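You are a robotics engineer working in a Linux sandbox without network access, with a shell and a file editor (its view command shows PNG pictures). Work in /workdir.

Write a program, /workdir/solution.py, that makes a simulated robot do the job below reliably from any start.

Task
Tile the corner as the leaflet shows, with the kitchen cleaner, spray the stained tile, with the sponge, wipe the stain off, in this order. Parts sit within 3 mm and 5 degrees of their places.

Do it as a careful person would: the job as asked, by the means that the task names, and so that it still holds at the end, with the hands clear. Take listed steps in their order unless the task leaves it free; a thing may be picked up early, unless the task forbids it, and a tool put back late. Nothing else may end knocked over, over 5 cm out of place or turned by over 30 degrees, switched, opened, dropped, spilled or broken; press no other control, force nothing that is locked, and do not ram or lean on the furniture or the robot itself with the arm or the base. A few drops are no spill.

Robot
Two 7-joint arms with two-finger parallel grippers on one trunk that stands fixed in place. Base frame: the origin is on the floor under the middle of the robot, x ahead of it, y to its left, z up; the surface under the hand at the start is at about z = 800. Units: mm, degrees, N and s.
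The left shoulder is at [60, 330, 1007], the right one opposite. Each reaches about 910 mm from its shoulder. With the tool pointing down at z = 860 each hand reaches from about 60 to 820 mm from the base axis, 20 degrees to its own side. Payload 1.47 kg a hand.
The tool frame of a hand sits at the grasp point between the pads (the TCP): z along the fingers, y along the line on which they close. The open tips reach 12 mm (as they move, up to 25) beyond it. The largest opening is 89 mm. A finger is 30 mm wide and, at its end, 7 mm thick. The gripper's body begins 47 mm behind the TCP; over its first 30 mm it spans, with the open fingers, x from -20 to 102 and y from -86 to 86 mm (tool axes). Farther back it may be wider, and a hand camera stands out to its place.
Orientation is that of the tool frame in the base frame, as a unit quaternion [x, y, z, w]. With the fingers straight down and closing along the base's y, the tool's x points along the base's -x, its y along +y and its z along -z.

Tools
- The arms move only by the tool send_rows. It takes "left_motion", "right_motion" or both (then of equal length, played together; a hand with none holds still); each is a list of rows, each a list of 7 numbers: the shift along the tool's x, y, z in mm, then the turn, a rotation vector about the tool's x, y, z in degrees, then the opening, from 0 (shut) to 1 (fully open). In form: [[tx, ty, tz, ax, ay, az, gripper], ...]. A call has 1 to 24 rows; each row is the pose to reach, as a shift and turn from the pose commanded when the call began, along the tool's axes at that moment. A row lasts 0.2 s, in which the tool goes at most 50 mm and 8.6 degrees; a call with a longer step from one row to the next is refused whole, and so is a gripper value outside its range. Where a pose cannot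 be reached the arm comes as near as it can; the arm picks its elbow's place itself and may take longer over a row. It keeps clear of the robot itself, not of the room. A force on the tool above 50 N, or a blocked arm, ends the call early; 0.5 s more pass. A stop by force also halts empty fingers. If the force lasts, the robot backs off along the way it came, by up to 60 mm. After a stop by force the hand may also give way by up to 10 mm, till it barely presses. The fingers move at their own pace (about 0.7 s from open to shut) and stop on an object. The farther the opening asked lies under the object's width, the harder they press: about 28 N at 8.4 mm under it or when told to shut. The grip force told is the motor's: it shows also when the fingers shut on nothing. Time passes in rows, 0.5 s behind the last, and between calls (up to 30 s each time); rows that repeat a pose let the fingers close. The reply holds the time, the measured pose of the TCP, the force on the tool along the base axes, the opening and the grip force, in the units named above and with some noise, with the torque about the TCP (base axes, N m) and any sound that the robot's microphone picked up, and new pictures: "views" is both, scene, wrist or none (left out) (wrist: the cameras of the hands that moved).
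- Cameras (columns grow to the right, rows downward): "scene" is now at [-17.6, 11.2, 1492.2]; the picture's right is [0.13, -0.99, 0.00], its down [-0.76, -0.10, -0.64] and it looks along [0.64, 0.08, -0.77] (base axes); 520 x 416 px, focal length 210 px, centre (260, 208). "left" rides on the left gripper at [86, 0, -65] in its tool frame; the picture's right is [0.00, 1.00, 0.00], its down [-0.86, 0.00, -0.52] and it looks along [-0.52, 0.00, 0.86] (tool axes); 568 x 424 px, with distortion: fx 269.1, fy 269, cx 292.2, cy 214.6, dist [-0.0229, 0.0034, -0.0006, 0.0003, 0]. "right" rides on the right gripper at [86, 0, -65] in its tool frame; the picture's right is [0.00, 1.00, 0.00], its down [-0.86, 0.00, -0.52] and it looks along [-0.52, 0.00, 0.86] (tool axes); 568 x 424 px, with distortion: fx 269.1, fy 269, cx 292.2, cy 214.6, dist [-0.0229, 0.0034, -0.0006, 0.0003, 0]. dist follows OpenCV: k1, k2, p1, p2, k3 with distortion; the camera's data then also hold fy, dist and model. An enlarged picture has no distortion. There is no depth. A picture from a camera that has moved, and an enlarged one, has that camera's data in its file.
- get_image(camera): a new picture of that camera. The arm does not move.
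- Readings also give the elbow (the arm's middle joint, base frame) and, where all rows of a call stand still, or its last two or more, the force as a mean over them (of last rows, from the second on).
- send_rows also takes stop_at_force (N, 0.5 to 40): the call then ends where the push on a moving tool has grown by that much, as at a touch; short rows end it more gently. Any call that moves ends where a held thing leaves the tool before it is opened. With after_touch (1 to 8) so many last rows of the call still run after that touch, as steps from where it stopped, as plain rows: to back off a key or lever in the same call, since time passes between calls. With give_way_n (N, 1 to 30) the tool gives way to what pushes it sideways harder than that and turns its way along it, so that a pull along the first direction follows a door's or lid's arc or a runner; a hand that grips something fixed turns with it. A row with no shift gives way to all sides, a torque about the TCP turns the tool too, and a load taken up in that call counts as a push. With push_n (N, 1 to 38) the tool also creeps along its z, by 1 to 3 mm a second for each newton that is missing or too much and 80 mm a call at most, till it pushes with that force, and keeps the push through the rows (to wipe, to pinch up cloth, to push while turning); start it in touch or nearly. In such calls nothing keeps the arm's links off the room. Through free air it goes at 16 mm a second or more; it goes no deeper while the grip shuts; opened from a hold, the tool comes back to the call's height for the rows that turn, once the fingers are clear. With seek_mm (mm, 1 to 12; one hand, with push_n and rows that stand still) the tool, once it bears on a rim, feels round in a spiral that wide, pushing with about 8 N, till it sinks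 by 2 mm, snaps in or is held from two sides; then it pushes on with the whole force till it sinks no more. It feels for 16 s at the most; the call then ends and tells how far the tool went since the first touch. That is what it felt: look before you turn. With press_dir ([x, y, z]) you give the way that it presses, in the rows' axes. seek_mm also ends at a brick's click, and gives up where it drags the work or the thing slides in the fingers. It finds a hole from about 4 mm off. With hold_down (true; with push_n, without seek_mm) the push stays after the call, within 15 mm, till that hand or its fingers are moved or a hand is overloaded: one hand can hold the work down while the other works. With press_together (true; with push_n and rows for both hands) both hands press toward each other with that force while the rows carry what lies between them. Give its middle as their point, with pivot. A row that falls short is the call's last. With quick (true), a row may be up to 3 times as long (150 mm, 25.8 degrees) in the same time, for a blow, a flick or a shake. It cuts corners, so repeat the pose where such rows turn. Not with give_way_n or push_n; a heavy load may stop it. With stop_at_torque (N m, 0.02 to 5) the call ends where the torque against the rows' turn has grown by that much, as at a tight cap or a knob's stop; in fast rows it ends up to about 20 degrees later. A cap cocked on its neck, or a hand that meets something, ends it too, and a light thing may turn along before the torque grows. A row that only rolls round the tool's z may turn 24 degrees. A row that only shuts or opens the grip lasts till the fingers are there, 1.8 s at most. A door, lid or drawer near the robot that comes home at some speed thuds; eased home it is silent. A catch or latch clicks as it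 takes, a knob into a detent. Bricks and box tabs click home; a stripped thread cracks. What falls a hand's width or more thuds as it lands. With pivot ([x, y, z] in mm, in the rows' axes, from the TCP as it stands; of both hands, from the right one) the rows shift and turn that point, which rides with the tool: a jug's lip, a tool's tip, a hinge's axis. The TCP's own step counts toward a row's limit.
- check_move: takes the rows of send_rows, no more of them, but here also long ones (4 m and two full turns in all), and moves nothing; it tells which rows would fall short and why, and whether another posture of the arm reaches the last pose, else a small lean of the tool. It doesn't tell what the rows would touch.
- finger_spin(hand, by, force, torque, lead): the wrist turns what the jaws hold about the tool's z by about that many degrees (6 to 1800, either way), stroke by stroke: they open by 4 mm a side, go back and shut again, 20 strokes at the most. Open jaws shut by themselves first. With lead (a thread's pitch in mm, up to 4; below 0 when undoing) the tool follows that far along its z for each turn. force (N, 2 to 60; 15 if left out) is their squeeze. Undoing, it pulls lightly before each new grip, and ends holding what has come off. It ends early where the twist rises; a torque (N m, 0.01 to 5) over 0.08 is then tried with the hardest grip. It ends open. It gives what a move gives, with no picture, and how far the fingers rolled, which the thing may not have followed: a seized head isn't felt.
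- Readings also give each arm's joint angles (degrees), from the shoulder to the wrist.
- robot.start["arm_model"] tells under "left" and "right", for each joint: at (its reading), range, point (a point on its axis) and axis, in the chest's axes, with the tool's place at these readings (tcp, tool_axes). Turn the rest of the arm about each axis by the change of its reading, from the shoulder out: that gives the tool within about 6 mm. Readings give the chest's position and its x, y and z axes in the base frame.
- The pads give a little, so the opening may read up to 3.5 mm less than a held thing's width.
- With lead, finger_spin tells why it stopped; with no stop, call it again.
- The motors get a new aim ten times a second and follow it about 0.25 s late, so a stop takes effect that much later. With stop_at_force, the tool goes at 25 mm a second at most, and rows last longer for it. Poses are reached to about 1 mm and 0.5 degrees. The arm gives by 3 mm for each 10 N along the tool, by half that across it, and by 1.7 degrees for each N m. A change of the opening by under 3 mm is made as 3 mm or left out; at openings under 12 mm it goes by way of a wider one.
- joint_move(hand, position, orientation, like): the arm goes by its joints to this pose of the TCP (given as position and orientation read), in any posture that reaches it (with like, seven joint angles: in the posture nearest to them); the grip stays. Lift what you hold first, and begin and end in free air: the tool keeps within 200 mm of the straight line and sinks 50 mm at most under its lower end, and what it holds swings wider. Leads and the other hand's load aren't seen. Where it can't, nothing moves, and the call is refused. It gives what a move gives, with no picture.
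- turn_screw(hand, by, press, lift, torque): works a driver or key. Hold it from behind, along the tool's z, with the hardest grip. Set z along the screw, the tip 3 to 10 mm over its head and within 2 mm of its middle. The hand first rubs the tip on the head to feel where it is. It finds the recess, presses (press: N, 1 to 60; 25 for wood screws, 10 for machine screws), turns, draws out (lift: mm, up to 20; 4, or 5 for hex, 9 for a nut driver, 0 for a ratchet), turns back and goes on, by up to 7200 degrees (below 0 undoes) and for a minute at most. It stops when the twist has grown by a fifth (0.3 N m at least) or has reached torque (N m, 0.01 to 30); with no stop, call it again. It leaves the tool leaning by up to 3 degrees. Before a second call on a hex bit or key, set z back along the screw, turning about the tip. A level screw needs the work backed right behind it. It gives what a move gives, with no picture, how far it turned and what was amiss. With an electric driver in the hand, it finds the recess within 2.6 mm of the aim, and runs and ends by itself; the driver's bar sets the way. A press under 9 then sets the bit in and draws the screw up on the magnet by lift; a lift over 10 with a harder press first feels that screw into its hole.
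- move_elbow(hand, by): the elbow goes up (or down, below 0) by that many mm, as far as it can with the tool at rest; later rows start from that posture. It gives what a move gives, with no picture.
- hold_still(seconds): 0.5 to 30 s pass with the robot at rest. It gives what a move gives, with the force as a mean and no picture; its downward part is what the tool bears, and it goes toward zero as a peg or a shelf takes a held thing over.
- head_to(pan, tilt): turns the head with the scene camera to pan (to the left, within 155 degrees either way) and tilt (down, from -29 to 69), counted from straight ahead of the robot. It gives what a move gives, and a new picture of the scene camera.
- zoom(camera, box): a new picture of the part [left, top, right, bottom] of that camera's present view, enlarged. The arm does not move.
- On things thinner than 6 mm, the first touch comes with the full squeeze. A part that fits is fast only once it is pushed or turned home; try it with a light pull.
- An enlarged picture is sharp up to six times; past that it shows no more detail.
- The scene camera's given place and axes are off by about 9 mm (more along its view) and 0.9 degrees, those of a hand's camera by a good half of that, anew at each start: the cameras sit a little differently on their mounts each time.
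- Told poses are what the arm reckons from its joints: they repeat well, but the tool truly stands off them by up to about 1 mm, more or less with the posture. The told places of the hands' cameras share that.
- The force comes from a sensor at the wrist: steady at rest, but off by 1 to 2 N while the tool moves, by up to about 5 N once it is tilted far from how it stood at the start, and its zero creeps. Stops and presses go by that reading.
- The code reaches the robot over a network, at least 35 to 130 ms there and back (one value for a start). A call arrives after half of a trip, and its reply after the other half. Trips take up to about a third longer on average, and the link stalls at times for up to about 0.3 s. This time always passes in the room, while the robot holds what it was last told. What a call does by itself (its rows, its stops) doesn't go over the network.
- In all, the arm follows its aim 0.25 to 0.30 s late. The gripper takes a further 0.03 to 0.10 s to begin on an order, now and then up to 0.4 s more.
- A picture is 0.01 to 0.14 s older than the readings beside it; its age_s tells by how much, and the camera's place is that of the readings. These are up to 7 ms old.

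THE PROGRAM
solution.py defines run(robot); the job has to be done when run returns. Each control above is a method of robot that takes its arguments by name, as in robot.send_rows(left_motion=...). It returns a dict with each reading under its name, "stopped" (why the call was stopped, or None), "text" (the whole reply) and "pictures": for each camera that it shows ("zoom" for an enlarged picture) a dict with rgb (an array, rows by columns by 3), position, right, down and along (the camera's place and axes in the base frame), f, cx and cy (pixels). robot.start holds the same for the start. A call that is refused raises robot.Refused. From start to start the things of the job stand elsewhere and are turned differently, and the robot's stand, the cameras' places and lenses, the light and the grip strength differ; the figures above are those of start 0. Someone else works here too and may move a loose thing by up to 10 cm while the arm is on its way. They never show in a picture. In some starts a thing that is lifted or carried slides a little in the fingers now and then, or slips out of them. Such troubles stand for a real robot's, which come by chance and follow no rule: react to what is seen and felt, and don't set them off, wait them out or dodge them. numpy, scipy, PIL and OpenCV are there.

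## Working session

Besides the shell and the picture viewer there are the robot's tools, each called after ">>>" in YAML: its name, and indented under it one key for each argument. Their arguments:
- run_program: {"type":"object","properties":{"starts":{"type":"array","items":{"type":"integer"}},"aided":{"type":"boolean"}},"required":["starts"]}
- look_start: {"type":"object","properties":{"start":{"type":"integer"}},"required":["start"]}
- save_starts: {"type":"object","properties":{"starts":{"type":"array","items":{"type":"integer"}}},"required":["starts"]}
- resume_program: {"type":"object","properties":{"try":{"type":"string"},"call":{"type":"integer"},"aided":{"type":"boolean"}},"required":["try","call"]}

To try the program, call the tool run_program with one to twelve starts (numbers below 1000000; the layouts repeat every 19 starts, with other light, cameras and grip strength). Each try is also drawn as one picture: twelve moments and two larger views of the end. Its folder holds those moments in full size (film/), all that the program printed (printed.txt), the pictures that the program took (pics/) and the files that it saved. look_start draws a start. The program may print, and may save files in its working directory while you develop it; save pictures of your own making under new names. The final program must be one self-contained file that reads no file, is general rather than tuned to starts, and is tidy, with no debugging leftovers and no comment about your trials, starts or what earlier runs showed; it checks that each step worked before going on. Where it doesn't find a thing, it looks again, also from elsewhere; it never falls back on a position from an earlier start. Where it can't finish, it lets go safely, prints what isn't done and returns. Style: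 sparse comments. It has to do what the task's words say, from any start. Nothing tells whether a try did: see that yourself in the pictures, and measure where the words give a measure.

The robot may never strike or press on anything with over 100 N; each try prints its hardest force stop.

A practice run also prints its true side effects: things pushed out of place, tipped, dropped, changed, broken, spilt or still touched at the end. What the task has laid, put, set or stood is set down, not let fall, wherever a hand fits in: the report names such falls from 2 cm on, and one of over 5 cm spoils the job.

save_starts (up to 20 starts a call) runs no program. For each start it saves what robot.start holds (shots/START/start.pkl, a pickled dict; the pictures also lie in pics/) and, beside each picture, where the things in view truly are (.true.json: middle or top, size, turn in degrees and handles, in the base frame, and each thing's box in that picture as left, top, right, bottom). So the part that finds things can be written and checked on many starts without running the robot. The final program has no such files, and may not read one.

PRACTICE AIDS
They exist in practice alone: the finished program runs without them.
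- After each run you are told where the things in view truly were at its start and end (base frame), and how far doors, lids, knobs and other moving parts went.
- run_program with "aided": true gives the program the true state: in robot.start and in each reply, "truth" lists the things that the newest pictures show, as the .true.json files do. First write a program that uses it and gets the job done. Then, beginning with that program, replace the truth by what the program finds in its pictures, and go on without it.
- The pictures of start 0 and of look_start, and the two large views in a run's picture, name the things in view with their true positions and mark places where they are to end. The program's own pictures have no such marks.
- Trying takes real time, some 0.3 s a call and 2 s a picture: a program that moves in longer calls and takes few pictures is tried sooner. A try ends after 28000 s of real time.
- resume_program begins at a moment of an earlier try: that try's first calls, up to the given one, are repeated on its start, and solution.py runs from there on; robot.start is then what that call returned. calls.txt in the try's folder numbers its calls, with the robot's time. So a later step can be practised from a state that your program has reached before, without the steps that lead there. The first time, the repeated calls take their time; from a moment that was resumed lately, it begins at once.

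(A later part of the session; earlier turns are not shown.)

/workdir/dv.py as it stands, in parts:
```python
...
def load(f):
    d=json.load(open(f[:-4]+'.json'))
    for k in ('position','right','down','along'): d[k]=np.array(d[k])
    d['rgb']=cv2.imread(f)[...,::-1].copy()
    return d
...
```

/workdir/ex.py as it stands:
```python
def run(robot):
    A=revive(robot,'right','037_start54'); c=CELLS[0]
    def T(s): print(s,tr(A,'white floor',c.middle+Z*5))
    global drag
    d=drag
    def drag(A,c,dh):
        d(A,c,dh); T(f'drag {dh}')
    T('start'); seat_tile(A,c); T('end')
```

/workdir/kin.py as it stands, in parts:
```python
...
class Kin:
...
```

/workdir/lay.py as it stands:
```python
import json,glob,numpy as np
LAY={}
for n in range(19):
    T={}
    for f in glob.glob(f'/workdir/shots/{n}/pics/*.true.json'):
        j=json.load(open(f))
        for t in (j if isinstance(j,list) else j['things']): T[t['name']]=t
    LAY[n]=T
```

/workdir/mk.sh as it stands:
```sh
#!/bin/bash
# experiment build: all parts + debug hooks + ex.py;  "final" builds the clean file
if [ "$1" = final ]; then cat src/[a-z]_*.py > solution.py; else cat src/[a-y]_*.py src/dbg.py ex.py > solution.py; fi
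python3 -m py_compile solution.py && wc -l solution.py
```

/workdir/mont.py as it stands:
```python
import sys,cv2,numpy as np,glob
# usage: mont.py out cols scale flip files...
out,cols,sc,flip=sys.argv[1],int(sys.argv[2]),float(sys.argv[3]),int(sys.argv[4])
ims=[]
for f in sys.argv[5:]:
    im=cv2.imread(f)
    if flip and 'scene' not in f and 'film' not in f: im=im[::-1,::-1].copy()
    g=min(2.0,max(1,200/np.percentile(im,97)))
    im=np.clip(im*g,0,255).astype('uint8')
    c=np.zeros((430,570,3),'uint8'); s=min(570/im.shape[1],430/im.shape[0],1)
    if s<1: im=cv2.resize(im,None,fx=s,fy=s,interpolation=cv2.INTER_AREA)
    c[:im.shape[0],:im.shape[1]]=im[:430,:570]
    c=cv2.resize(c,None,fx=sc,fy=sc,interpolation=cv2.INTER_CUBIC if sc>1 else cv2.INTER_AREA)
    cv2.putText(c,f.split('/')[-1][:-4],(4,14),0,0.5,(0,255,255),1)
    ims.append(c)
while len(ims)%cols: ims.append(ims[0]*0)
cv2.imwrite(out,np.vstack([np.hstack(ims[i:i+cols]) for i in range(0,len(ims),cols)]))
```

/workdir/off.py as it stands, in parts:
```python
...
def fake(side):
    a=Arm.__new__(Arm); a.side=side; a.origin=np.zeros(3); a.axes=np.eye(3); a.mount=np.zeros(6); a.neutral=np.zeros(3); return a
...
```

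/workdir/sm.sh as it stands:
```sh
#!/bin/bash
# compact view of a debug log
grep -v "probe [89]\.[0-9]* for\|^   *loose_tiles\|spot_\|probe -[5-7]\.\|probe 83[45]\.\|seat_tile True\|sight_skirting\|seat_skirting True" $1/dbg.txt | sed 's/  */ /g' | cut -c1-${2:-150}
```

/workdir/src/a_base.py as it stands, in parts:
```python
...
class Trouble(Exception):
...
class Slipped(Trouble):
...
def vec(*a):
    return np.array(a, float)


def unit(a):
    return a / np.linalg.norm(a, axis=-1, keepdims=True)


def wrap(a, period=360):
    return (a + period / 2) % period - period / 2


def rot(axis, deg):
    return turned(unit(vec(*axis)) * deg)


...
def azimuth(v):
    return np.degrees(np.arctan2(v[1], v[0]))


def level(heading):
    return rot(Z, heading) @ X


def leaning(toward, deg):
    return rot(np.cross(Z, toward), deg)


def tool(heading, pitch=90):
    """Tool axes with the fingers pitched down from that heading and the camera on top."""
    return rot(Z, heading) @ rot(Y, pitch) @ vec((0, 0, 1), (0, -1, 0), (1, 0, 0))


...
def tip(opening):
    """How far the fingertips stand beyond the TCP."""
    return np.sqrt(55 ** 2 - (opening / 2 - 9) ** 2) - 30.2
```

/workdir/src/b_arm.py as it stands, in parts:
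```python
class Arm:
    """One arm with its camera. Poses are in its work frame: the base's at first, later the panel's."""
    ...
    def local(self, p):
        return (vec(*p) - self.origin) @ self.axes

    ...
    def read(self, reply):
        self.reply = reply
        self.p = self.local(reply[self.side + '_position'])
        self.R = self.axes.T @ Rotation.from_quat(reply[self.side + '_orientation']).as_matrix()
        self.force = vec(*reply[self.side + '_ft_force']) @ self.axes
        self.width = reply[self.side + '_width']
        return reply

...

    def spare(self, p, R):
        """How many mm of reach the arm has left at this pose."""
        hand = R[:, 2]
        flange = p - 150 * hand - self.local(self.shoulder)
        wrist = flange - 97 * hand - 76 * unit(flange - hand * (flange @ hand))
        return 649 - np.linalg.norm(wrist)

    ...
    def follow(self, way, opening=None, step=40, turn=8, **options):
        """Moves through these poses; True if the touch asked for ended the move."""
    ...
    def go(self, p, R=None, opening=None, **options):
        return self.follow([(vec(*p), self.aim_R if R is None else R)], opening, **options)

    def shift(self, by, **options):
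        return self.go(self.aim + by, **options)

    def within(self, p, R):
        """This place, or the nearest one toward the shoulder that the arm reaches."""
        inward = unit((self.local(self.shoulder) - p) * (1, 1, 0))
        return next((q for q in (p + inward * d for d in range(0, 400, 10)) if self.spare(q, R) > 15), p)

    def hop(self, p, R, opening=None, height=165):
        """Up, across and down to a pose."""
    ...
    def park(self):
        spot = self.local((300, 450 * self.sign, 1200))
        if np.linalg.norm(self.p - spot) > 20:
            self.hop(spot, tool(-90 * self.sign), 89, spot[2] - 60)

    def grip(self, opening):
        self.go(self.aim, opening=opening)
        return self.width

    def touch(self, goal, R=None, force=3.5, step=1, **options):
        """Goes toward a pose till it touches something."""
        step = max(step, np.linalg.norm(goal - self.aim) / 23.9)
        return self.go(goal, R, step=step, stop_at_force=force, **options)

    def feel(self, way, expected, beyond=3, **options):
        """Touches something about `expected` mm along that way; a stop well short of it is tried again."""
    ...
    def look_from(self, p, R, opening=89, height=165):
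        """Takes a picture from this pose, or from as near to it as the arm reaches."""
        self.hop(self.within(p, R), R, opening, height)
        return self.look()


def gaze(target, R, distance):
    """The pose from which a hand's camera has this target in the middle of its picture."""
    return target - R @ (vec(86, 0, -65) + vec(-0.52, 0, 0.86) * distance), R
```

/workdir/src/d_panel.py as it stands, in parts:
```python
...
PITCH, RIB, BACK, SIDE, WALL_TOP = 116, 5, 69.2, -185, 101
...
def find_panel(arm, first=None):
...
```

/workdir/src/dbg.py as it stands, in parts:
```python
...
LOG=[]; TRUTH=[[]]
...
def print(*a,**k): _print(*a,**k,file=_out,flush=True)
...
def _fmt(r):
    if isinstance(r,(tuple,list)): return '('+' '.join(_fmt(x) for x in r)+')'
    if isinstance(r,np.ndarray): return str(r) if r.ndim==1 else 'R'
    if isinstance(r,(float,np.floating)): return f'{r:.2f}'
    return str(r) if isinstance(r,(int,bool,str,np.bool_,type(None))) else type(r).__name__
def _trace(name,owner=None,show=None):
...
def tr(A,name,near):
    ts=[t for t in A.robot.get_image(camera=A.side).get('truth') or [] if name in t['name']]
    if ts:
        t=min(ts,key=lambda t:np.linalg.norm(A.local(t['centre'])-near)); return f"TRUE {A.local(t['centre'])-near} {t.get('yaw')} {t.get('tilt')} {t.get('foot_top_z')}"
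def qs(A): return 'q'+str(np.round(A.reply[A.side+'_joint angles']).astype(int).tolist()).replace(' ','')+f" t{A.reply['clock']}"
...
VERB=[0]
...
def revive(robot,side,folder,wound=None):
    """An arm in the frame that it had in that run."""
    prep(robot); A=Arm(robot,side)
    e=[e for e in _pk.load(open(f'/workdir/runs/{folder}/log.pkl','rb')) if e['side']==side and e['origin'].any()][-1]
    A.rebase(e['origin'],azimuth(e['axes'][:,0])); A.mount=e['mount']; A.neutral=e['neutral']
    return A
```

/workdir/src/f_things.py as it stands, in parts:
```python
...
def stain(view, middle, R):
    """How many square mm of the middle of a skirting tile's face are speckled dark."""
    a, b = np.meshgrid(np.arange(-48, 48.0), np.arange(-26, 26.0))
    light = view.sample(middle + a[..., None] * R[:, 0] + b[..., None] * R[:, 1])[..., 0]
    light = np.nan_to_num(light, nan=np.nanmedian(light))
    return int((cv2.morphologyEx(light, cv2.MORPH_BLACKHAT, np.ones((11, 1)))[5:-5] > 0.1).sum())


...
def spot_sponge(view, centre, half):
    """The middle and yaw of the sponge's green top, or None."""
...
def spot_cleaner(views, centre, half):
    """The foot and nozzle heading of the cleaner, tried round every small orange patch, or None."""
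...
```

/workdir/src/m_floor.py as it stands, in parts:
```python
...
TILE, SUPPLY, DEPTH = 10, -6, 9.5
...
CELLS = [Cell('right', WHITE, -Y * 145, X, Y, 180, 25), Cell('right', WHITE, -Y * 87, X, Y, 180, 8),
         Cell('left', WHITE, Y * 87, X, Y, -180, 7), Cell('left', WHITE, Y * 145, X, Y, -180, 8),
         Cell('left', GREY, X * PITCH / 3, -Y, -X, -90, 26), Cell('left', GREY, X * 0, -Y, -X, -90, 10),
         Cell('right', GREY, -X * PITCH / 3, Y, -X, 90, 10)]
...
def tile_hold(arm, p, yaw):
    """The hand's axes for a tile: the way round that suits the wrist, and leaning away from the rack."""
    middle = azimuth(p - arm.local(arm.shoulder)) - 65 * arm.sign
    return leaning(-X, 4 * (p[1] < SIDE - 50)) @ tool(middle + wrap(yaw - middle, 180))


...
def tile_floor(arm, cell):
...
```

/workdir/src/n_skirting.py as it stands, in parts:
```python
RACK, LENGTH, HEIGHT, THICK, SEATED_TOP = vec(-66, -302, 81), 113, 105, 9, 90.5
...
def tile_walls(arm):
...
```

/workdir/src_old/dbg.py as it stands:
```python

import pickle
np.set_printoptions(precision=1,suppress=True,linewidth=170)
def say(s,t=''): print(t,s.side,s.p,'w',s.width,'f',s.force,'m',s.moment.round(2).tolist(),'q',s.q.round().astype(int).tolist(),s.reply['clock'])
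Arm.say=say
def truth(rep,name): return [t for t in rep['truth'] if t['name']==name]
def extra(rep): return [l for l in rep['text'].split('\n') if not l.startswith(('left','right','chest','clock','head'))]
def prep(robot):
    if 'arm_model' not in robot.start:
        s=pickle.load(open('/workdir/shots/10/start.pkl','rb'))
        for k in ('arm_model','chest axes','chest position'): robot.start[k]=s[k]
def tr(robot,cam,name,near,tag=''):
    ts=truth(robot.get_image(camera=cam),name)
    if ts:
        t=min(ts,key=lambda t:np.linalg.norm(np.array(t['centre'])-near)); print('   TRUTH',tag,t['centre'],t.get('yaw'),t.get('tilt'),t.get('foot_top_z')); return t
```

```bash
cd /workdir; python3 - <<'E'
def sub(f,a,b):
    s=open(f).read(); assert s.count(a)==1,(f,a,s.count(a)); open(f,'w').write(s.replace(a,b))
sub('src/b_arm.py',"    def spare(self, p, R):",'''    def bearing(self, p):
        return azimuth(p - self.local(self.shoulder))

    def spare(self, p, R):''')
sub('src/m_floor.py',"azimuth(p - arm.local(arm.shoulder)) - 65","arm.bearing(p) - 65")
E
cat > t.py <<'E'
from off import *
from lay import LAY
from kin import Kin
st=pickle.load(open('shots/0/start.pkl','rb')); K=Kin(st,'right')
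A=fake('right'); A.shoulder=vec(60,-330,1007)
for n,T in LAY.items():
    P=vec(*T['corner panel']['centre']); O=vec(P[0]-5.8,P[1]+5.7,835)
    c=T.get('kitchen cleaner'); az=wrap(c['yaw']+180); f=vec(*c['centre'])-2.7*level(az); f[2]=800
    out=[]
    for kind,angs,pits in (('collar',range(-95,96,5),(8,16,25)),('head',(165,180,195),(20,35,50))):
        for pit in pits:
            best=None
            for a in angs:
                R=tool(az+a,pit); p=f+(Z*207-level(az+a)*10 if kind=='collar' else Z*258-level(az+a)*np.interp(pit,[20,50],[14,8]))
                sp=min(A.spare(p,R),A.spare(p+Z*40,R))
                if best is None or sp>best[0]: best=sp,a,p-R[:,2]*250-O
            out.append(f'{kind[0]}{pit}: {best[0]:.0f} a{best[1]}' if best[0]>-30 else '-')
    print(n,f'rel {wrap(az-A.bearing(f)):.0f}',*out,sep=' | ')
E
python3 t.py; cat runs/020_start10/calls.txt | head -5
```

```text
0 | rel 96 | c8: 192 a-85 | c16: 192 a-95 | c25: 185 a-95 | h20: 24 a195 | h35: 6 a195 | h50: -16 a195
1 | rel -178 | - | - | - | h20: 154 a180 | h35: 121 a180 | h50: 70 a180
2 | rel -92 | c8: 90 a80 | c16: 90 a90 | c25: 83 a90 | - | - | -
3 | rel -94 | c8: 106 a80 | c16: 106 a95 | c25: 100 a95 | - | - | -
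4 | rel 142 | c8: 77 a-95 | c16: 70 a-95 | c25: 59 a-95 | h20: 116 a195 | h35: 83 a195 | h50: 34 a195
5 | rel 158 | c8: 49 a-95 | c16: 44 a-95 | c25: 35 a-95 | h20: 161 a195 | h35: 128 a195 | h50: 76 a195
6 | rel -27 | c8: 189 a15 | c16: 189 a25 | c25: 182 a25 | - | - | -
7 | rel 90 | c8: 186 a-80 | c16: 186 a-90 | c25: 179 a-90 | h20: -3 a195 | h35: -18 a195 | -
8 | rel 113 | c8: 131 a-95 | c16: 127 a-95 | c25: 117 a-95 | h20: 37 a195 | h35: 10 a195 | h50: -24 a195
9 | rel -87 | c8: 171 a75 | c16: 171 a85 | c25: 164 a85 | - | - | -
10 | rel -22 | c8: 131 a10 | c16: 131 a20 | c25: 124 a20 | - | - | -
11 | rel 141 | c8: 92 a-95 | c16: 85 a-95 | c25: 74 a-95 | h20: 125 a195 | h35: 92 a195 | h50: 43 a195
12 | rel 112 | c8: 190 a-95 | c16: 186 a-95 | c25: 176 a-95 | h20: 88 a195 | h35: 61 a195 | h50: 27 a195
13 | rel 107 | c8: 205 a-95 | c16: 203 a-95 | c25: 194 a-95 | h20: 82 a195 | h35: 57 a195 | h50: 26 a195
14 | rel -175 | - | - | - | h20: 148 a180 | h35: 115 a180 | h50: 64 a180
15 | rel -161 | c8: 53 a95 | c16: 48 a95 | c25: 40 a95 | h20: 178 a165 | h35: 145 a165 | h50: 92 a165
16 | rel -69 | c8: 109 a80 | c16: 109 a70 | c25: 103 a70 | - | - | -
17 | rel -93 | c8: 175 a80 | c16: 175 a95 | c25: 168 a95 | h20: -3 a165 | h35: -20 a165 | -
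18 | rel 105 | c8: 151 a-90 | c16: 151 a-95 | c25: 142 a-95 | h20: 25 a195 | h35: 2 a195 | h50: -27 a195
1 2.8 s send_rows
2 4.2 s send_rows
3 7.1 s send_rows
4 8.5 s send_rows
5 9.7 s send_rows
```

```bash
cd /workdir; cat > src/p_cleaner.py <<'E'
COUNTER, GLAZE = -35, BACK - THICK
SHELF, STAIN, NOZZLE, TRIGGER = vec(390, -400, COUNTER), vec(GLAZE, 0, 38), vec(58, 0, 259), vec(15, 0, 204)
READY = 30  # The nozzle's heading at which the right hand gets round the bottle from behind.


@dataclass
class Grasp:
    """A hold on the cleaner, in its own frame: the origin under its neck, x along its nozzle."""
    point: np.ndarray
    angle: float
    pitch: float
    opening: float
    width: float

    def at(self, foot, heading):
        return foot + rot(Z, heading) @ self.point, tool(heading + self.angle, self.pitch)

    def way_in(self, arm, foot, heading):
        p, R = self.at(foot, heading)
        steep = tool(heading + self.angle, max(self.pitch, 60))
        above = arm.within(vec(*(p - R[:, 2] * 130)[:2], foot[2] + 345), steep)
        return [(above, steep), (p - R[:, 2] * 110 + Z * 50 * (self.pitch < 60), R), (p - R[:, 2] * 80, R)]


def by_head(angle, pitch):
    return Grasp(Z * 257 - level(angle) * 11 * (pitch < 90), angle, pitch, 60, 24)


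def by_collar(angle):
    return Grasp(Z * 207 - level(angle) * 10, angle, 25, 43, 30)


BY_BODY = Grasp(vec(-16, 0, 97), 0, 15, 89, 56)


def sight_cleaner(arm, near, distance=230):
    """The foot and heading of the cleaner, seen from two sides and from close by."""
    for offset in ((0, 0, 0), (-30, 130, 0), (-30, -130, 0), (-150, 0, 0)):
        foot = near + offset
        for _ in range(4):
            target = foot + Z * 235
            views = [arm.look_from(*gaze(target, tool(arm.bearing(target) + side, 28), distance), height=foot[2] + 330)
                     for side in (-24, 24)]
            found = spot_cleaner(views, foot, (150, 170))
            if found is None:
                break
            old, foot = foot, vec(*found[0][:2], near[2])
            if distance < 300 and np.linalg.norm(foot - old) < 25:
                return foot, found[1]
            distance = 230
        distance = 330
    raise Trouble('the kitchen cleaner was not found standing')


def leave_cleaner(arm, grasp, foot, heading):
    arm.grip(grasp.opening)
    out = grasp.way_in(arm, foot, heading)[::-1]
    arm.go(*out[0], step=12)
    arm.follow(out[1:], step=30)


def take_cleaner(arm, grasp, foot, heading):
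    arm.follow(grasp.way_in(arm, foot, heading), grasp.opening, step=30)
    p, R = grasp.at(foot, heading)
    if arm.touch(p, R, force=4, step=5) or abs(arm.grip(0) - grasp.width) > 4:
        raise Slipped('the cleaner could not be taken')


def set_cleaner(arm, grasp, foot, heading):
    p, R = grasp.at(foot, heading)
    arm.go(p + Z * 16, R, step=12, turn=5)
    if not arm.feel(-Z, 16, 14, force=6):
        raise Trouble('the cleaner found nothing to stand on')
    leave_cleaner(arm, grasp, foot, heading)


def carry_cleaner(arm, grasp, start, goal):
    """Takes the cleaner from one foot and heading to another, over the walls if that is far."""
    take_cleaner(arm, grasp, *start)
    (p, P), (q, Q) = grasp.at(*start), grasp.at(*goal)
    arm.go(p + Z * 16, step=8)
    if np.linalg.norm(p - q) > 100:
        high = WALL_TOP + 35 + grasp.point[2]
        over = [vec(*(r - level(arm.bearing(r)) * 50 * (foot[2] < 0))[:2], high) for r, foot in ((p, start[0]), (q, goal[0]))]
        arm.follow([(p + Z * 60, P), (over[0], P), (over[1], Q), (q + Z * 60, Q)], step=20, turn=4)
    set_cleaner(arm, grasp, *goal)


def turn_cleaner(arm, foot, heading, goal, wanted):
    """Turns the cleaner about its neck, from above, till its nozzle has the wanted heading."""
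    for _ in range(4):
        if abs(wrap(heading - wanted)) < 10 and np.linalg.norm(foot - goal) < 20:
            return foot, heading
        angle = min((0, 180), key=lambda a: max(abs(wrap(h + a - arm.bearing(goal))) for h in (heading, wanted)))
        carry_cleaner(arm, by_head(angle, 90), (foot, heading), (goal, wanted))
        foot, heading = sight_cleaner(arm, goal)
    raise Trouble('the cleaner could not be turned')


def far_grasp(arm, foot, heading):
    """How to take the cleaner at arm's length: by its collar, or by its head if the trigger is in the way."""
    angle = wrap(arm.bearing(foot) - heading)
    return by_collar(np.clip(angle, -92, 92)) if abs(angle) < 125 else by_head(180, 35)


def squeeze(arm, foot, B):
    """Works the trigger of the cleaner, held with its foot there and these axes; tells how often it clicked."""
    R = B @ tool(-90, 20)
    p = foot + B @ TRIGGER - R[:, 2] * 10
    way = [(p - R[:, 2] * 120 + Z * 100, tool(-100, 70)), (p - R[:, 2] * 90, R)]
    arm.follow(way, 80)
    clicks = 0
    try:
        if not arm.touch(p, force=8, step=8):
            for _ in range(3):
                arm.grip(0)
                clicks += 'click' in arm.reply['text']
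                arm.grip(76)
    finally:
        arm.follow(way[::-1], 80, step=20)
        arm.park()
    return clicks


def spray(right, left, foot, heading):
    """Tips the cleaner toward the stain with one hand while the other works its trigger, and stands it where it stood."""
    B = rot(Z, np.degrees(np.arcsin((right.origin[1] - 75) / 350))) @ rot(Y, 50)
    tipped = STAIN - B @ (NOZZLE + X * 190)
    p, R = BY_BODY.at(foot, heading)
    aim = tipped + B @ BY_BODY.point
    way = [(p + Z * 30, R), (vec(p[0] - 120, aim[1] - 30, 175), R)]
    take_cleaner(right, BY_BODY, foot, heading)
    right.go(*way[0], step=8)
    right.follow([way[1], (aim, B @ tool(0, BY_BODY.pitch))], step=15, turn=4)
    clicks = squeeze(left, tipped, B)
    right.follow(way[::-1], step=15, turn=4)
    set_cleaner(right, BY_BODY, foot, heading)
    return clicks


def spray_stain(right, left):
    """Fetches the cleaner onto the tiled floor, where it can be taken by its body, sprays and puts it back."""
    home = sight_cleaner(right, SHELF, 330)
    grasp = far_grasp(right, *home)
    stand = vec(-6, np.clip(40 - right.origin[1], -60, 100), TILE)
    bearing = right.bearing(stand)
    passing = bearing + np.clip(wrap(READY + grasp.angle - bearing), -30, 60) - grasp.angle
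    carry_cleaner(right, grasp, home, (stand, passing))
    clicks = spray(right, left, *turn_cleaner(right, *sight_cleaner(right, stand), stand, READY))
    carry_cleaner(right, grasp, turn_cleaner(right, *sight_cleaner(right, stand), stand, passing), home)
    foot, heading = sight_cleaner(right, home[0])
    return foot


E
cat > src/q_sponge.py <<'E'
SPONGE, SPONGE_TOP = (90, 60, 32), COUNTER + 32


def sight_sponge(arm, near):
    """The middle of the sponge's top and its yaw."""
    for offset in ((0, 0, 0), (-20, 110, 0), (-20, -110, 0), (110, 0, 0), (-110, 0, 0)):
        p = near + offset
        for _ in range(4):
            view = arm.look_from(*gaze(p, tool(arm.bearing(p), 45), 300), height=200)
            found = spot_sponge(view, p, (190, 190))
            if found is None:
                break
            old, p = p, found[0]
            if np.linalg.norm(p - old) < 25:
                return found
    raise Trouble('the sponge was not found')


def sponge_hold(arm, top, yaw, cleaner):
    """The hand's pose on the sponge: tipped back, which lifts the camera over the wall, and leaning away from the cleaner."""
    away = (top - cleaner) * (1, 1, 0)
    bearing = arm.bearing(top)
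    R = leaning(unit(away), np.clip((150 - np.linalg.norm(away)) / 2.5, 0, 12)) @ tool(bearing + wrap(yaw - bearing, 180), 65)
    return top - Z * 20 - R[:, 2] * tip(45), R


def scrub(arm):
    """Rubs the end of the sponge to and fro over the stain."""
    R = tool(0, 65)
    p = vec(GLAZE - SPONGE[0] / 2, 0, TILE + 4 + SPONGE[2] - 20) - R[:, 2] * tip(45)
    arm.hop(p - X * 16, R, height=190)
    if not arm.feel(X, 16, 14, force=3):
        raise Slipped('the sponge did not meet the tile')
    for _ in range(2):
        strokes = [(0, 35, 0), (0, -35, 0), (0, -35, 11), (0, 35, 11), (0, 35, 22), (0, -35, 22), (0, 0, 0)]
        start = vec(arm.aim[0], *p[1:])
        arm.follow([(start + d, R) for d in strokes], step=18, push_n=6, press_dir=(R.T @ X).tolist())
    arm.go(p - X * 30 + Z * 20, R, step=15)
    arm.shift(-X * 5)


def wipe_stain(arm, cleaner):
    top, yaw = sight_sponge(arm, vec(240, -335, SPONGE_TOP))
    p, R = sponge_hold(arm, top, yaw, cleaner)
    arm.hop(p + Z * 45, R, 74, height=190)
    if arm.touch(p, force=8, step=5) or not 30 < arm.grip(42) < 55:
        raise Slipped('the sponge could not be taken')
    arm.shift(Z * 45, step=10)
    scrub(arm)
    arm.hop(p + Z * 20, R, height=190)
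    arm.touch(p, force=4, step=2)
    arm.grip(74)
    arm.shift(Z * 50, step=15)


def stain_left(arm):
    view = arm.look_from(vec(-70, 0, 105), tool(180))
    return stain(view, vec(GLAZE, 0, SEATED_TOP - HEIGHT / 2), vec(-Y, Z, -X).T)


E
cat > ex_all.py <<'E'
def run(robot):
  try:
    R=Arm(robot,'right'); L=Arm(robot,'left'); A=dict(left=L,right=R)
    R.park(); print(qs(R)); find_panel(L); L.park(); find_panel(R,(L.origin,azimuth(L.axes[:,0])))
    for cell in CELLS:
        (L if cell.hand=='right' else R).park(); tile_floor(A[cell.hand],cell)
    tile_walls(R); stain_left(R); print('TILED',qs(R))
    c=spray_stain(R,L); stain_left(R); print('SPRAYED',qs(R)); wipe_stain(R,c); stain_left(R); R.park()
  except Exception as e:
    import traceback; print('' if isinstance(e,Trouble) else traceback.format_exc(),[(f.name,f.lineno) for f in traceback.extract_tb(e.__traceback__) if f.name not in ('g','_fo')]); _print('FAILED',repr(e))
  finally:
    _pk.dump(LOG,open('log.pkl','wb'))
E
cat >> src/dbg.py <<'E'
for _n in 'take_cleaner set_cleaner squeeze scrub wipe_stain'.split(): _trace(_n,None,lambda r,A,*a:f'{_fmt(r)} {A.p} w {A.width} F {A.force} {qs(A)}')
_trace('sight_cleaner',None,lambda r,A,*a:f'{_fmt(r)} {qs(A)}'); _trace('sight_sponge')
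E
cp ex_all.py ex.py; ./mk.sh; grep -n "HEIGHT\|SEATED_TOP" src/*.py | head -20
```

```text
1202 solution.py
src/n_skirting.py:1:RACK, LENGTH, HEIGHT, THICK, SEATED_TOP = vec(-66, -302, 81), 113, 105, 9, 90.5
src/n_skirting.py:49:    return R.T @ (top - Z * HEIGHT - arm.p)
src/n_skirting.py:89:    R, edge = leaning(n, 25) @ upright, slot.foot + n * THICK + Z * (SEATED_TOP - RIB)
src/n_skirting.py:97:        if height is not None and height < SEATED_TOP:
src/q_sponge.py:58:    return stain(view, vec(GLAZE, 0, SEATED_TOP - HEIGHT / 2), vec(-Y, Z, -X).T)
```

>>> run_program:
  starts: [57,58,59]
  aided: true

```text
start 57: the program ran to its end; ended at 852 s after 445 calls; force stops 0; side effects: none; picture: runs/041_start57/film.png
truly, at the start (base frame, mm): white floor tile middle [285.0, 435.0, 824.0], turned 0.0 degrees; white floor tile middle [258.0, 305.0, 824.0], turned -90.0 degrees; white floor tile middle [258.0, 11.0, 824.0], turned -90.0 degrees; white floor tile middle [258.0, -136.0, 824.0], turned -90.0 degrees; grey floor tile middle [432.0, 415.0, 824.0], turned 0.0 degrees; grey floor tile middle [432.0, 485.0, 824.0], turned 0.0 degrees; grey floor tile middle [258.0, 158.0, 824.0], turned -90.0 degrees; skirting tile middle [479.0, -136.0, 863.0], turned -90.0 degrees; stained tile middle [335.0, -136.0, 863.0], turned -90.0 degrees; skirting tile middle [383.0, -136.0, 863.0], turned -90.0 degrees; skirting tile middle [431.0, -136.0, 863.0], turned -90.0 degrees; kitchen cleaner middle [779.0, -246.0, 935.0], turned -78.0 degrees; sponge middle [586.0, -158.0, 816.0]; corner panel middle [406.0, 160.0, 873.0], turned -90.0 degrees; blue nozzle middle [728.0, 173.0, 1068.0], turned to 0.0 degrees (shut 0.0, open 90.0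); blue trigger middle [728.0, 174.0, 1032.0], turned to -0.0 degrees (shut 0.0, open 30.0)
truly, at the end (base frame, mm): white floor tile middle [400.0, 253.0, 840.0], turned -180.0 degrees; white floor tile middle [400.0, 310.0, 840.0], turned 180.0 degrees; white floor tile middle [400.0, 79.0, 840.0], turned 0.0 degrees; white floor tile middle [401.0, 21.0, 840.0], turned 0.0 degrees; grey floor tile middle [400.0, 166.0, 840.0], turned -90.0 degrees; grey floor tile middle [438.0, 166.0, 840.0], turned -90.0 degrees; grey floor tile middle [361.0, 166.0, 840.0], turned -90.0 degrees; skirting tile middle [400.0, -14.0, 873.0], turned 180.0 degrees; stained tile middle [465.0, 166.0, 873.0], turned -90.0 degrees; skirting tile middle [465.0, 282.0, 873.0], turned -90.0 degrees; skirting tile middle [465.0, 50.0, 873.0], turned -90.0 degrees; kitchen cleaner middle [389.0, 106.0, 980.0], turned -59.0 degrees; sponge middle [586.0, -158.0, 816.0]; kitchen cleaner trigger middle [371.0, 138.0, 1070.0], turned to -0.0 degrees (shut 0.0, open 20.0); corner panel middle [406.0, 160.0, 873.0], turned -90.0 degrees; spray head middle [721.0, 122.0, 945.0], turned -97.0 degrees
truly, parts that move: blue nozzle turns from 0 (shut) to 90 (open) degrees: 0 at the start, 0 to 0 on the way, 0 at the end; blue trigger turns from 0 (shut) to 30 (open) degrees: -0 at the start, -0 to -0 on the way, -0 at the end; left double base unit door turns from 0 (shut) to 108 (open) degrees: 0 at the start, 0 to 0 on the way, 0 at the end; second drawer slides from 0 (shut) to 475 (open) mm: 0 at the start, 0 to 0 on the way, 0 at the end; soap dispenser pump slides from 0 (shut) to 13 (open) mm: -0 at the start, -0 to -0 on the way, -0 at the end; kitchen cleaner trigger turns from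 0 (shut) to 20 (open) degrees: -0 at the start, -0 to -0 on the way, -0 at the end
FAILED Trouble('the right arm could not reach its goal')

start 58: the program ran to its end; ended at 765 s after 418 calls; force stops 0; side effects: none; picture: runs/041_start58/film.png
truly, at the start (base frame, mm): white floor tile middle [285.0, 285.0, 824.0], turned 0.0 degrees; white floor tile middle [258.0, 155.0, 824.0], turned -90.0 degrees; white floor tile middle [258.0, -139.0, 824.0], turned -90.0 degrees; white floor tile middle [258.0, -286.0, 824.0], turned -90.0 degrees; grey floor tile middle [432.0, 265.0, 824.0], turned 0.0 degrees; grey floor tile middle [432.0, 335.0, 824.0], turned 0.0 degrees; grey floor tile middle [258.0, 8.0, 824.0], turned -90.0 degrees; skirting tile middle [479.0, -286.0, 863.0], turned -90.0 degrees; stained tile middle [335.0, -286.0, 863.0], turned -90.0 degrees; skirting tile middle [383.0, -286.0, 863.0], turned -90.0 degrees; skirting tile middle [431.0, -286.0, 863.0], turned -90.0 degrees; kitchen cleaner middle [810.0, -401.0, 935.0], turned -3.0 degrees; sponge middle [620.0, -327.0, 816.0]; blue nozzle middle [728.0, 23.0, 1068.0], turned to 0.0 degrees (shut 0.0, open 90.0); blue trigger middle [728.0, 24.0, 1032.0], turned to -0.0 degrees (shut 0.0, open 30.0); spray head middle [721.0, -28.0, 945.0], turned -97.0 degrees
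truly, at the end (base frame, mm): white floor tile middle [400.0, 103.0, 840.0], turned -180.0 degrees; white floor tile middle [400.0, 161.0, 840.0], turned 180.0 degrees; white floor tile middle [400.0, -71.0, 840.0], turned 0.0 degrees; white floor tile middle [401.0, -130.0, 840.0], turned 0.0 degrees; grey floor tile middle [400.0, 16.0, 840.0], turned -90.0 degrees; grey floor tile middle [439.0, 16.0, 840.0], turned -90.0 degrees; grey floor tile middle [362.0, 16.0, 840.0], turned -90.0 degrees; skirting tile middle [400.0, -165.0, 873.0], turned -180.0 degrees; stained tile middle [465.0, 16.0, 873.0], turned -90.0 degrees; skirting tile middle [465.0, 131.0, 873.0], turned -90.0 degrees; skirting tile middle [465.0, -100.0, 873.0], turned -90.0 degrees; kitchen cleaner middle [810.0, -401.0, 935.0], turned -2.0 degrees; sponge middle [620.0, -327.0, 816.0]; kitchen cleaner trigger middle [774.0, -400.0, 1025.0], turned to -0.0 degrees (shut 0.0, open 20.0); lid middle [840.0, -560.0, 1039.0], turned -98.0 degrees; soap dispenser pump middle [860.0, -300.0, 958.0], slid to -0.0 (shut 0.0, open 13.0)
truly, parts that move: blue nozzle turns from 0 (shut) to 90 (open) degrees: 0 at the start, 0 to 0 on the way, 0 at the end; blue trigger turns from 0 (shut) to 30 (open) degrees: -0 at the start, -0 to -0 on the way, -0 at the end; left double base unit door turns from 0 (shut) to 108 (open) degrees: 0 at the start, 0 to 0 on the way, 0 at the end; top drawer slides from 0 (shut) to 475 (open) mm: 0 at the start, 0 to 0 on the way, 0 at the end; second drawer slides from 0 (shut) to 475 (open) mm: 0 at the start, 0 to 0 on the way, 0 at the end; kitchen cleaner trigger turns from 0 (shut) to 20 (open) degrees: -0 at the start, -0 to -0 on the way, -0 at the end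; soap dispenser pump slides from 0 (shut) to 13 (open) mm: -0 at the start, -0 to -0 on the way, -0 at the end
FAILED Slipped('the right hand lost what it held')

start 59: the program ran to its end; ended at 802 s after 423 calls; force stops 0; side effects: none; picture: runs/041_start59/film.png
truly, at the start (base frame, mm): white floor tile middle [385.0, 335.0, 824.0], turned 0.0 degrees; white floor tile middle [358.0, 205.0, 824.0], turned -90.0 degrees; white floor tile middle [358.0, -89.0, 824.0], turned -90.0 degrees; white floor tile middle [358.0, -236.0, 824.0], turned -90.0 degrees; grey floor tile middle [532.0, 315.0, 824.0], turned 0.0 degrees; grey floor tile middle [532.0, 385.0, 824.0], turned 0.0 degrees; grey floor tile middle [358.0, 58.0, 824.0], turned -90.0 degrees; skirting tile middle [579.0, -236.0, 863.0], turned -90.0 degrees; stained tile middle [435.0, -236.0, 863.0], turned -90.0 degrees; skirting tile middle [483.0, -236.0, 863.0], turned -90.0 degrees; skirting tile middle [531.0, -236.0, 863.0], turned -90.0 degrees; kitchen cleaner middle [886.0, -303.0, 935.0], turned 90.0 degrees; sponge middle [757.0, -279.0, 816.0]; corner panel middle [506.0, 60.0, 873.0], turned -90.0 degrees; tiling board middle [455.0, 40.0, 816.0], turned -90.0 degrees
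truly, at the end (base frame, mm): white floor tile middle [500.0, 153.0, 840.0], turned 180.0 degrees; white floor tile middle [500.0, 211.0, 840.0], turned -180.0 degrees; white floor tile middle [500.0, -21.0, 840.0], turned 0.0 degrees; white floor tile middle [500.0, -79.0, 840.0], turned 0.0 degrees; grey floor tile middle [500.0, 66.0, 840.0], turned -90.0 degrees; grey floor tile middle [539.0, 65.0, 840.0], turned -90.0 degrees; grey floor tile middle [461.0, 66.0, 840.0], turned -90.0 degrees; skirting tile middle [500.0, -115.0, 873.0], turned 180.0 degrees; stained tile middle [565.0, 66.0, 873.0], turned -90.0 degrees; skirting tile middle [565.0, 181.0, 873.0], turned -90.0 degrees; skirting tile middle [565.0, -50.0, 873.0], turned -90.0 degrees; kitchen cleaner middle [497.0, 41.0, 980.0], turned -171.0 degrees; sponge middle [757.0, -279.0, 816.0]; kitchen cleaner trigger middle [533.0, 46.0, 1070.0], turned to -0.0 degrees (shut 0.0, open 20.0); corner panel middle [506.0, 60.0, 873.0], turned -90.0 degrees; blue nozzle middle [828.0, 73.0, 1068.0], turned to 0.0 degrees (shut 0.0, open 90.0)
truly, parts that move: blue nozzle turns from 0 (shut) to 90 (open) degrees: 0 at the start, 0 to 0 on the way, 0 at the end; left double base unit door turns from 0 (shut) to 108 (open) degrees: 0 at the start, 0 to 0 on the way, 0 at the end; top drawer slides from 0 (shut) to 475 (open) mm: 0 at the start, 0 to 0 on the way, 0 at the end; second drawer slides from 0 (shut) to 475 (open) mm: 0 at the start, 0 to 0 on the way, 0 at the end; kitchen cleaner trigger turns from 0 (shut) to 20 (open) degrees: -0 at the start, -0 to -0 on the way, -0 at the end; soap dispenser pump slides from 0 (shut) to 13 (open) mm: -0 at the start, -0 to -0 on the way, -0 at the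 end
FAILED Trouble('the right arm could not reach its goal')
```

```bash
cd /workdir; for r in runs/041_*; do echo == $r; ./sm.sh $r 200 | grep -v "lay_tile\|pick_tile\|touch\|tile_floor\|register"; done
```

```text
== runs/041_start57
q[24,-40,-25,107,-17,110,-92] t3.0
 probe 10.12 for [38.7 0. 10. ]
 probe 10.12 for [38.7 42. 10. ]
 stain 187
 pick_skirting [ 1. -0.8 117. ] w 9.2 q[16,-24,18,146,9,58,-63] t565.1
 stand_skirting [69.2 0. 5. ] q[35,31,27,75,-21,74,-26] t590.8
 feel True -0.5 probe 87.53 for [54.2 0. 87.5]
 stain 0
 pick_skirting [-47.9 0.4 107.1] w 9.2 q[14,-22,2,150,40,50,-100] t619.9
 stand_skirting [ 69.2 116. 5. ] q[36,31,24,85,1,38,-39] t646.9
 feel True -3.1 probe 86.66 for [ 54.2 116. 87.5]
 stain 0
 pick_skirting [ 0.9 0.4 116. ] w 8.8 q[-9,-8,36,131,6,56,-67] t679.1
 stand_skirting [ 69.2 -116. 5. ] q[5,14,46,102,-17,64,-34] t702.4
 feel True -0.8 probe 87.53 for [ 54.2 -116. 87.5]
 stain 0
 pick_skirting [ 0.5 0.7 116.8] w 9.2 q[2,1,22,122,0,57,-64] t729.6
 stand_skirting [ 0. -185. 5.] q[16,4,32,108,-7,74,50] t755.2
 feel True 0.9 probe 86.63 for [ 0. -170. 87.5]
 stain 216
TILED q[24,25,45,96,-19,66,-106] t778.5
 sight_cleaner ([ 380.1 -414.1 -35. ] 101.72) q[-82,49,94,115,-46,15,-5] t801.0
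 take_cleaner None [ 370.4 -416. 171.5] w 32.3 F [ 0.6 0.7 -0.1] q[-16,28,29,112,12,-24,-24] t812.0
 feel True -1.9 set_cleaner None [-124.2 -108.8 353.9] w 42.8 F [-0.1 0.5 -0.4] q[-2,-41,47,111,19,70,20] t838.1
 sight_cleaner ([ -8.9 -61.5 10. ] 119.97) q[68,-39,-23,141,39,26,-62] t843.7
 take_cleaner RAISED Trouble('the right arm could not reach its goal') [ -8.4 -59.9 344.3] q [55, 52, 18, -4, -20, 131, -67] 851.5
== runs/041_start58
q[37,-45,-30,106,-23,113,-84] t3.0
 stain 209
 pick_skirting [ -0.1 -0.8 116.9] w 9.2 q[23,-38,-13,156,-9,61,-73] t522.8
 stand_skirting [69.2 0. 5. ] q[33,5,11,107,-6,63,-44] t549.7
 feel True -0.3 probe 87.48 for [54.2 0. 87.5]
 stain 0
 pick_skirting [ 0.2 0.3 117.9] w 9.2 q[20,-26,-11,148,-6,58,-77] t578.8
 stand_skirting [ 69.2 116. 5. ] q[40,23,16,84,-13,70,-32] t605.9
 feel True -0.8 probe 86.68 for [ 54.2 116. 87.5]
 stain 0
 pick_skirting [ 0.7 -0.2 116.8] w 9.2 q[15,-16,-8,140,-2,56,-81] t632.7
 stand_skirting [ 69.2 -116. 5. ] q[23,-8,9,124,-3,59,-57] t655.9
 feel True -0.9 probe 87.48 for [ 54.2 -116. 87.5]
 stain 0
 pick_skirting [ -0.1 0.1 117.2] w 9.2 q[23,-6,-17,130,-2,56,-82] t683.5
 stand_skirting [ 0. -185. 5.] q[20,-15,10,128,-4,71,31] t708.8
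 feel True -0.2 probe 86.48 for [ 0. -170. 87.5]
 stain 232
TILED q[52,-4,0,126,0,58,-128] t732.1
 sight_cleaner ([ 412.1 -417.7 -35. ] 176.77) q[-86,31,84,111,9,10,-45] t751.9
 take_cleaner None [ 400.9 -417.6 221.4] w 24.1 F [0.3 0.9 0.6] q[-30,27,26,95,-37,6,25] t762.5
 [('run', 1198), ('spray_stain', 1053), ('carry_cleaner', 990), ('follow', 151)]
== runs/041_start59
q[26,-41,-26,106,-18,110,-91] t3.0
 probe -4.66 for [ 6.9 319.2 -7.2]
 probe 10.18 for [38.7 0. 10. ]
 probe 10.08 for [38.7 42. 10. ]
 probe -4.86 for [ 7.1 248.8 -6.7]
 probe 10.46 for [ 0. 0. 10.]
 probe 10.56 for [ 0. 42. 10.]
 probe 10.66 for [-11.8 0. 10. ]
 stain 199
 pick_skirting [ 0.3 1.7 118.1] w 9.2 q[20,-14,-5,138,-2,56,-74] t516.1
 stand_skirting [69.2 0. 5. ] q[34,27,9,79,-10,70,-46] t541.3
 feel True -0.4 probe 86.95 for [54.2 0. 87.5]
 stain 0
 pick_skirting [-48. 1.9 108.6] w 9.2 q[10,-4,-12,132,34,59,-112] t571.2
 stand_skirting [ 69.2 116. 5. ] q[32,28,13,87,18,42,-61] t598.7
 feel True -3.0 probe 86.87 for [ 54.2 116. 87.5]
 stain 0
 pick_skirting [ 0.5 0.6 117.3] w 8.9 q[0,4,12,118,-1,57,-78] t629.9
 stand_skirting [ 69.2 -116. 5. ] q[13,14,20,99,-10,63,-54] t654.6
 feel True 0.1 probe 87.15 for [ 54.2 -116. 87.5]
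 stain 0
 pick_skirting [ -0.2 0.9 116.7] w 9.2 q[5,13,5,108,-1,60,-79] t682.5
 stand_skirting [ 0. -185. 5.] q[21,7,10,104,-8,72,34] t708.8
 feel True 1.1 probe 86.35 for [ 0. -170. 87.5]
 stain 219
TILED q[27,16,22,103,-7,63,-129] t732.9
 sight_cleaner ([ 386.2 -365.8 -35. ] -89.75) q[-54,36,64,93,6,15,-43] t753.5
 take_cleaner None [ 376.6 -366.3 173.6] w 32.6 F [-0.9 -2.3 2. ] q[0,44,-4,79,-36,-10,36] t765.4
 feel True -1.4 set_cleaner None [ 17.2 -152. 355.3] w 43.3 F [-0.9 -0.3 0. ] q[-48,44,104,79,-20,89,-52] t788.1
 sight_cleaner ([ -7.7 -25.3 10. ] 8.82) q[-79,65,123,136,-53,30,4] t795.6
 take_cleaner RAISED Trouble('the right arm could not reach its goal') [-19.9 -36.9 365. ] q [-126, -40, 127, 24, 38, 123, 22] 801.5
 [('run', 1198), ('spray_stain', 1054), ('turn_cleaner', 1000), ('carry_cleaner', 984), ('take_cleaner', 968), ('follow', 155)]
```

```bash
cd /workdir; tail -4 runs/041_start58/calls.txt; grep -n " 73[0-9]\.[0-9] s" runs/041_start58/calls.txt | head -5;  grep -n " 77[0-9]\.[0-9] s" runs/041_start57/calls.txt | head -8; grep -n " 73[0-9]\.[0-9] s" runs/041_start59/calls.txt | head -5; python3 - <<'E'
def sub(f,a,b):
    s=open(f).read(); assert s.count(a)==1,(f,a,s.count(a)); open(f,'w').write(s.replace(a,b))
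P='src/p_cleaner.py'
s=open(P).read()
i=s.index('def turn_cleaner'); j=s.index('def far_grasp')
s=s[:i]+'''def turn_cleaner(arm, stand, wanted):
    """Turns the cleaner by its collar till its nozzle has about the wanted heading; returns its foot and heading."""
    for _ in range(6):
        foot, heading = sight_cleaner(arm, stand)
        turn = np.clip(wrap(wanted - heading), -110, 110)
        if abs(turn) < 10 and np.linalg.norm(foot - stand) < 20:
            return foot, heading
        angle = np.clip(wrap(arm.bearing(stand) + 30 - heading - turn / 2), -92, 92)
        carry_cleaner(arm, by_collar(angle), (foot, heading), (stand, heading + turn))
    raise Trouble('the cleaner could not be turned')


'''+s[j:]
open(P,'w').write(s)
sub(P,"*turn_cleaner(right, *sight_cleaner(right, stand), stand, READY))","*turn_cleaner(right, stand, READY))")
sub(P,"turn_cleaner(right, *sight_cleaner(right, stand), stand, passing)","turn_cleaner(right, stand, passing)")
sub(P,"-30, 60) - grasp.angle","-30, 85) - grasp.angle")
sub(P,"""def by_head(angle, pitch):
    return Grasp(Z * 257 - level(angle) * 11 * (pitch < 90), angle, pitch, 60, 24)


""","")
sub(P,"BY_BODY = Grasp(vec(-16, 0, 97), 0, 15, 89, 56)","BY_HEAD, BY_BODY = Grasp(vec(11, 0, 257), 180, 35, 60, 24), Grasp(vec(-16, 0, 97), 0, 15, 89, 56)")
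sub(P,"by_head(180, 35)","BY_HEAD")
sub(P,"max(self.pitch, 60))","55)")
sub(P," + Z * 50 * (self.pitch < 60), R)"," + Z * 50, R)")
sub(P,"Z * 207 - level(angle) * 10, angle, 25, 43, 30)","Z * 207 - level(angle) * 10, angle, 25, 43, 32)")
E
cat > ex.py <<'E'
def run(robot):
    A=revive(robot,'right','041_start58'); VERB[0]=1; A.opening=0
    print(robot.start['right_finger_force'],A.width)
    for i in range(5):
        try: A.shift(Z*5,step=2.5)
        except Slipped as e: print(A.reply['text'][:400])
        print(A.reply['right_finger_force'],tr(A,'kitchen cleaner',vec(412,-417,100)))
E
./mk.sh
```

```text
415 761.2 s send_rows
416 762.5 s send_rows
417 763.7 s send_rows
418 765.0 s send_rows
399:399 731.0 s send_rows
400:400 732.1 s send_rows
401:401 732.2 s get_image
402:402 734.0 s send_rows
403:403 739.4 s send_rows
407:407 770.2 s send_rows
408:408 771.0 s send_rows
409:409 776.5 s send_rows
410:410 777.5 s send_rows
411:411 778.5 s send_rows
412:412 778.6 s get_image
389:389 730.7 s send_rows
390:390 731.9 s send_rows
391:391 732.9 s send_rows
392:392 733.0 s get_image
393:393 734.8 s send_rows
1194 solution.py
```

>>> resume_program:
  try: "041_start58"
  call: 417
  aided: true

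```text
start 58: the program ran to its end; ended at 771 s after 10 calls; force stops 0; side effects: none; picture: runs/042_start58/film.png
truly, at the start (base frame, mm): white floor tile middle [285.0, 285.0, 824.0], turned 0.0 degrees; white floor tile middle [258.0, 155.0, 824.0], turned -90.0 degrees; white floor tile middle [258.0, -139.0, 824.0], turned -90.0 degrees; white floor tile middle [258.0, -286.0, 824.0], turned -90.0 degrees; grey floor tile middle [432.0, 265.0, 824.0], turned 0.0 degrees; grey floor tile middle [432.0, 335.0, 824.0], turned 0.0 degrees; grey floor tile middle [258.0, 8.0, 824.0], turned -90.0 degrees; skirting tile middle [479.0, -286.0, 863.0], turned -90.0 degrees; stained tile middle [335.0, -286.0, 863.0], turned -90.0 degrees; skirting tile middle [383.0, -286.0, 863.0], turned -90.0 degrees; skirting tile middle [431.0, -286.0, 863.0], turned -90.0 degrees; kitchen cleaner middle [810.0, -401.0, 935.0], turned -3.0 degrees; sponge middle [620.0, -327.0, 816.0]; blue nozzle middle [728.0, 23.0, 1068.0], turned to 0.0 degrees (shut 0.0, open 90.0); blue trigger middle [728.0, 24.0, 1032.0], turned to -0.0 degrees (shut 0.0, open 30.0); spray head middle [721.0, -28.0, 945.0], turned -97.0 degrees
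truly, at the end (base frame, mm): white floor tile middle [400.0, 103.0, 840.0], turned -180.0 degrees; white floor tile middle [400.0, 161.0, 840.0], turned 180.0 degrees; white floor tile middle [400.0, -71.0, 840.0], turned 0.0 degrees; white floor tile middle [401.0, -130.0, 840.0], turned 0.0 degrees; grey floor tile middle [400.0, 16.0, 840.0], turned -90.0 degrees; grey floor tile middle [439.0, 16.0, 840.0], turned -90.0 degrees; grey floor tile middle [362.0, 16.0, 840.0], turned -90.0 degrees; skirting tile middle [400.0, -165.0, 873.0], turned -180.0 degrees; stained tile middle [465.0, 16.0, 873.0], turned -90.0 degrees; skirting tile middle [465.0, 131.0, 873.0], turned -90.0 degrees; skirting tile middle [465.0, -100.0, 873.0], turned -90.0 degrees; kitchen cleaner middle [812.0, -401.0, 953.0], turned -3.0 degrees; sponge middle [620.0, -327.0, 816.0]; kitchen cleaner trigger middle [776.0, -399.0, 1044.0], turned to -0.0 degrees (shut 0.0, open 20.0); lid middle [840.0, -560.0, 1039.0], turned -98.0 degrees; soap dispenser pump middle [860.0, -300.0, 958.0], slid to -0.0 (shut 0.0, open 13.0)
truly, parts that move: blue nozzle turns from 0 (shut) to 90 (open) degrees: 0 at the start, 0 to 0 on the way, 0 at the end; blue trigger turns from 0 (shut) to 30 (open) degrees: -0 at the start, -0 to -0 on the way, -0 at the end; left double base unit door turns from 0 (shut) to 108 (open) degrees: 0 at the start, 0 to 0 on the way, 0 at the end; top drawer slides from 0 (shut) to 475 (open) mm: 0 at the start, 0 to 0 on the way, 0 at the end; second drawer slides from 0 (shut) to 475 (open) mm: 0 at the start, 0 to 0 on the way, 0 at the end; kitchen cleaner trigger turns from 0 (shut) to 20 (open) degrees: -0 at the start, -0 to -0 on the way, -0 at the end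; soap dispenser pump slides from 0 (shut) to 13 (open) mm: -0 at the start, -0 to -0 on the way, -0 at the end
```

```bash
cd /workdir; cat runs/042_start58/dbg.txt
```

```text
28.0 24.1
      . False [ 401.2 -418.2  244.1] F [-2.2 -0.2  3.3] w 24.1 M [0.44, -0.92, 0.27]
2.6 TRUE [-0.1 -2.3 -0.3] -4.0 0 [800.0, 1070.0]
      . False [ 401.  -417.9  249.1] F [ 0.8  0.1 -7.3] w 24.1 M [-0.02, 0.25, -0.04]
28.2 TRUE [-1.1 -1.3  4.7] -3.0 0 [805.0, 1075.0]
      . False [ 400.4 -418.3  252.4] F [ 0.3  0.4 -7.2] w 24.1 M [-0.04, 0.21, -0.06]
28.1 TRUE [-1.1 -2.3  7.7] -3.0 0 [808.0, 1078.0]
      . False [ 400.6 -418.2  257.4] F [ 0.2  0.7 -7.5] w 24.1 M [-0.09, 0.19, -0.1]
27.5 TRUE [-1.1 -2.3 12.7] -3.0 0 [813.0, 1083.0]
      . False [ 400.6 -417.8  262.7] F [ 0.3  0.5 -7.2] w 24.1 M [-0.05, 0.23, -0.06]
27.7 TRUE [-1.1 -1.3 17.7] -3.0 0 [818.0, 1088.0]
```

```bash
cd /workdir; ls runs/020_start10/pics | grep png | tr '\n' ' '; f=$(ls runs/020_start10/pics/*left.png | sed -n 2,3p); g=$(ls runs/020_start10/pics/*scene.png | tail -2 | head -1); z=$(ls runs/020_start10/pics/*zoom*.png); python3 mont.py v/a.png 3 0.75 0 $f $g $z
```

```text
000_left.png 000_right.png 000_scene.png 028_right.png 029_zoom.png 034_right.png 042_right.png 053_right.png 066_right.png 074_right.png 079_right.png 083_left.png 085_left.png 086_scene.png 088_left.png 091_left.png 095_left.png 098_scene.png 108_right.png 122_right.png 137_right.png 143_right.png 144_zoom.png 148_right.png 155_right.png 160_right.png 163_right.png 168_right.png 172_right.png 181_right.png 182_zoom.png 
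```

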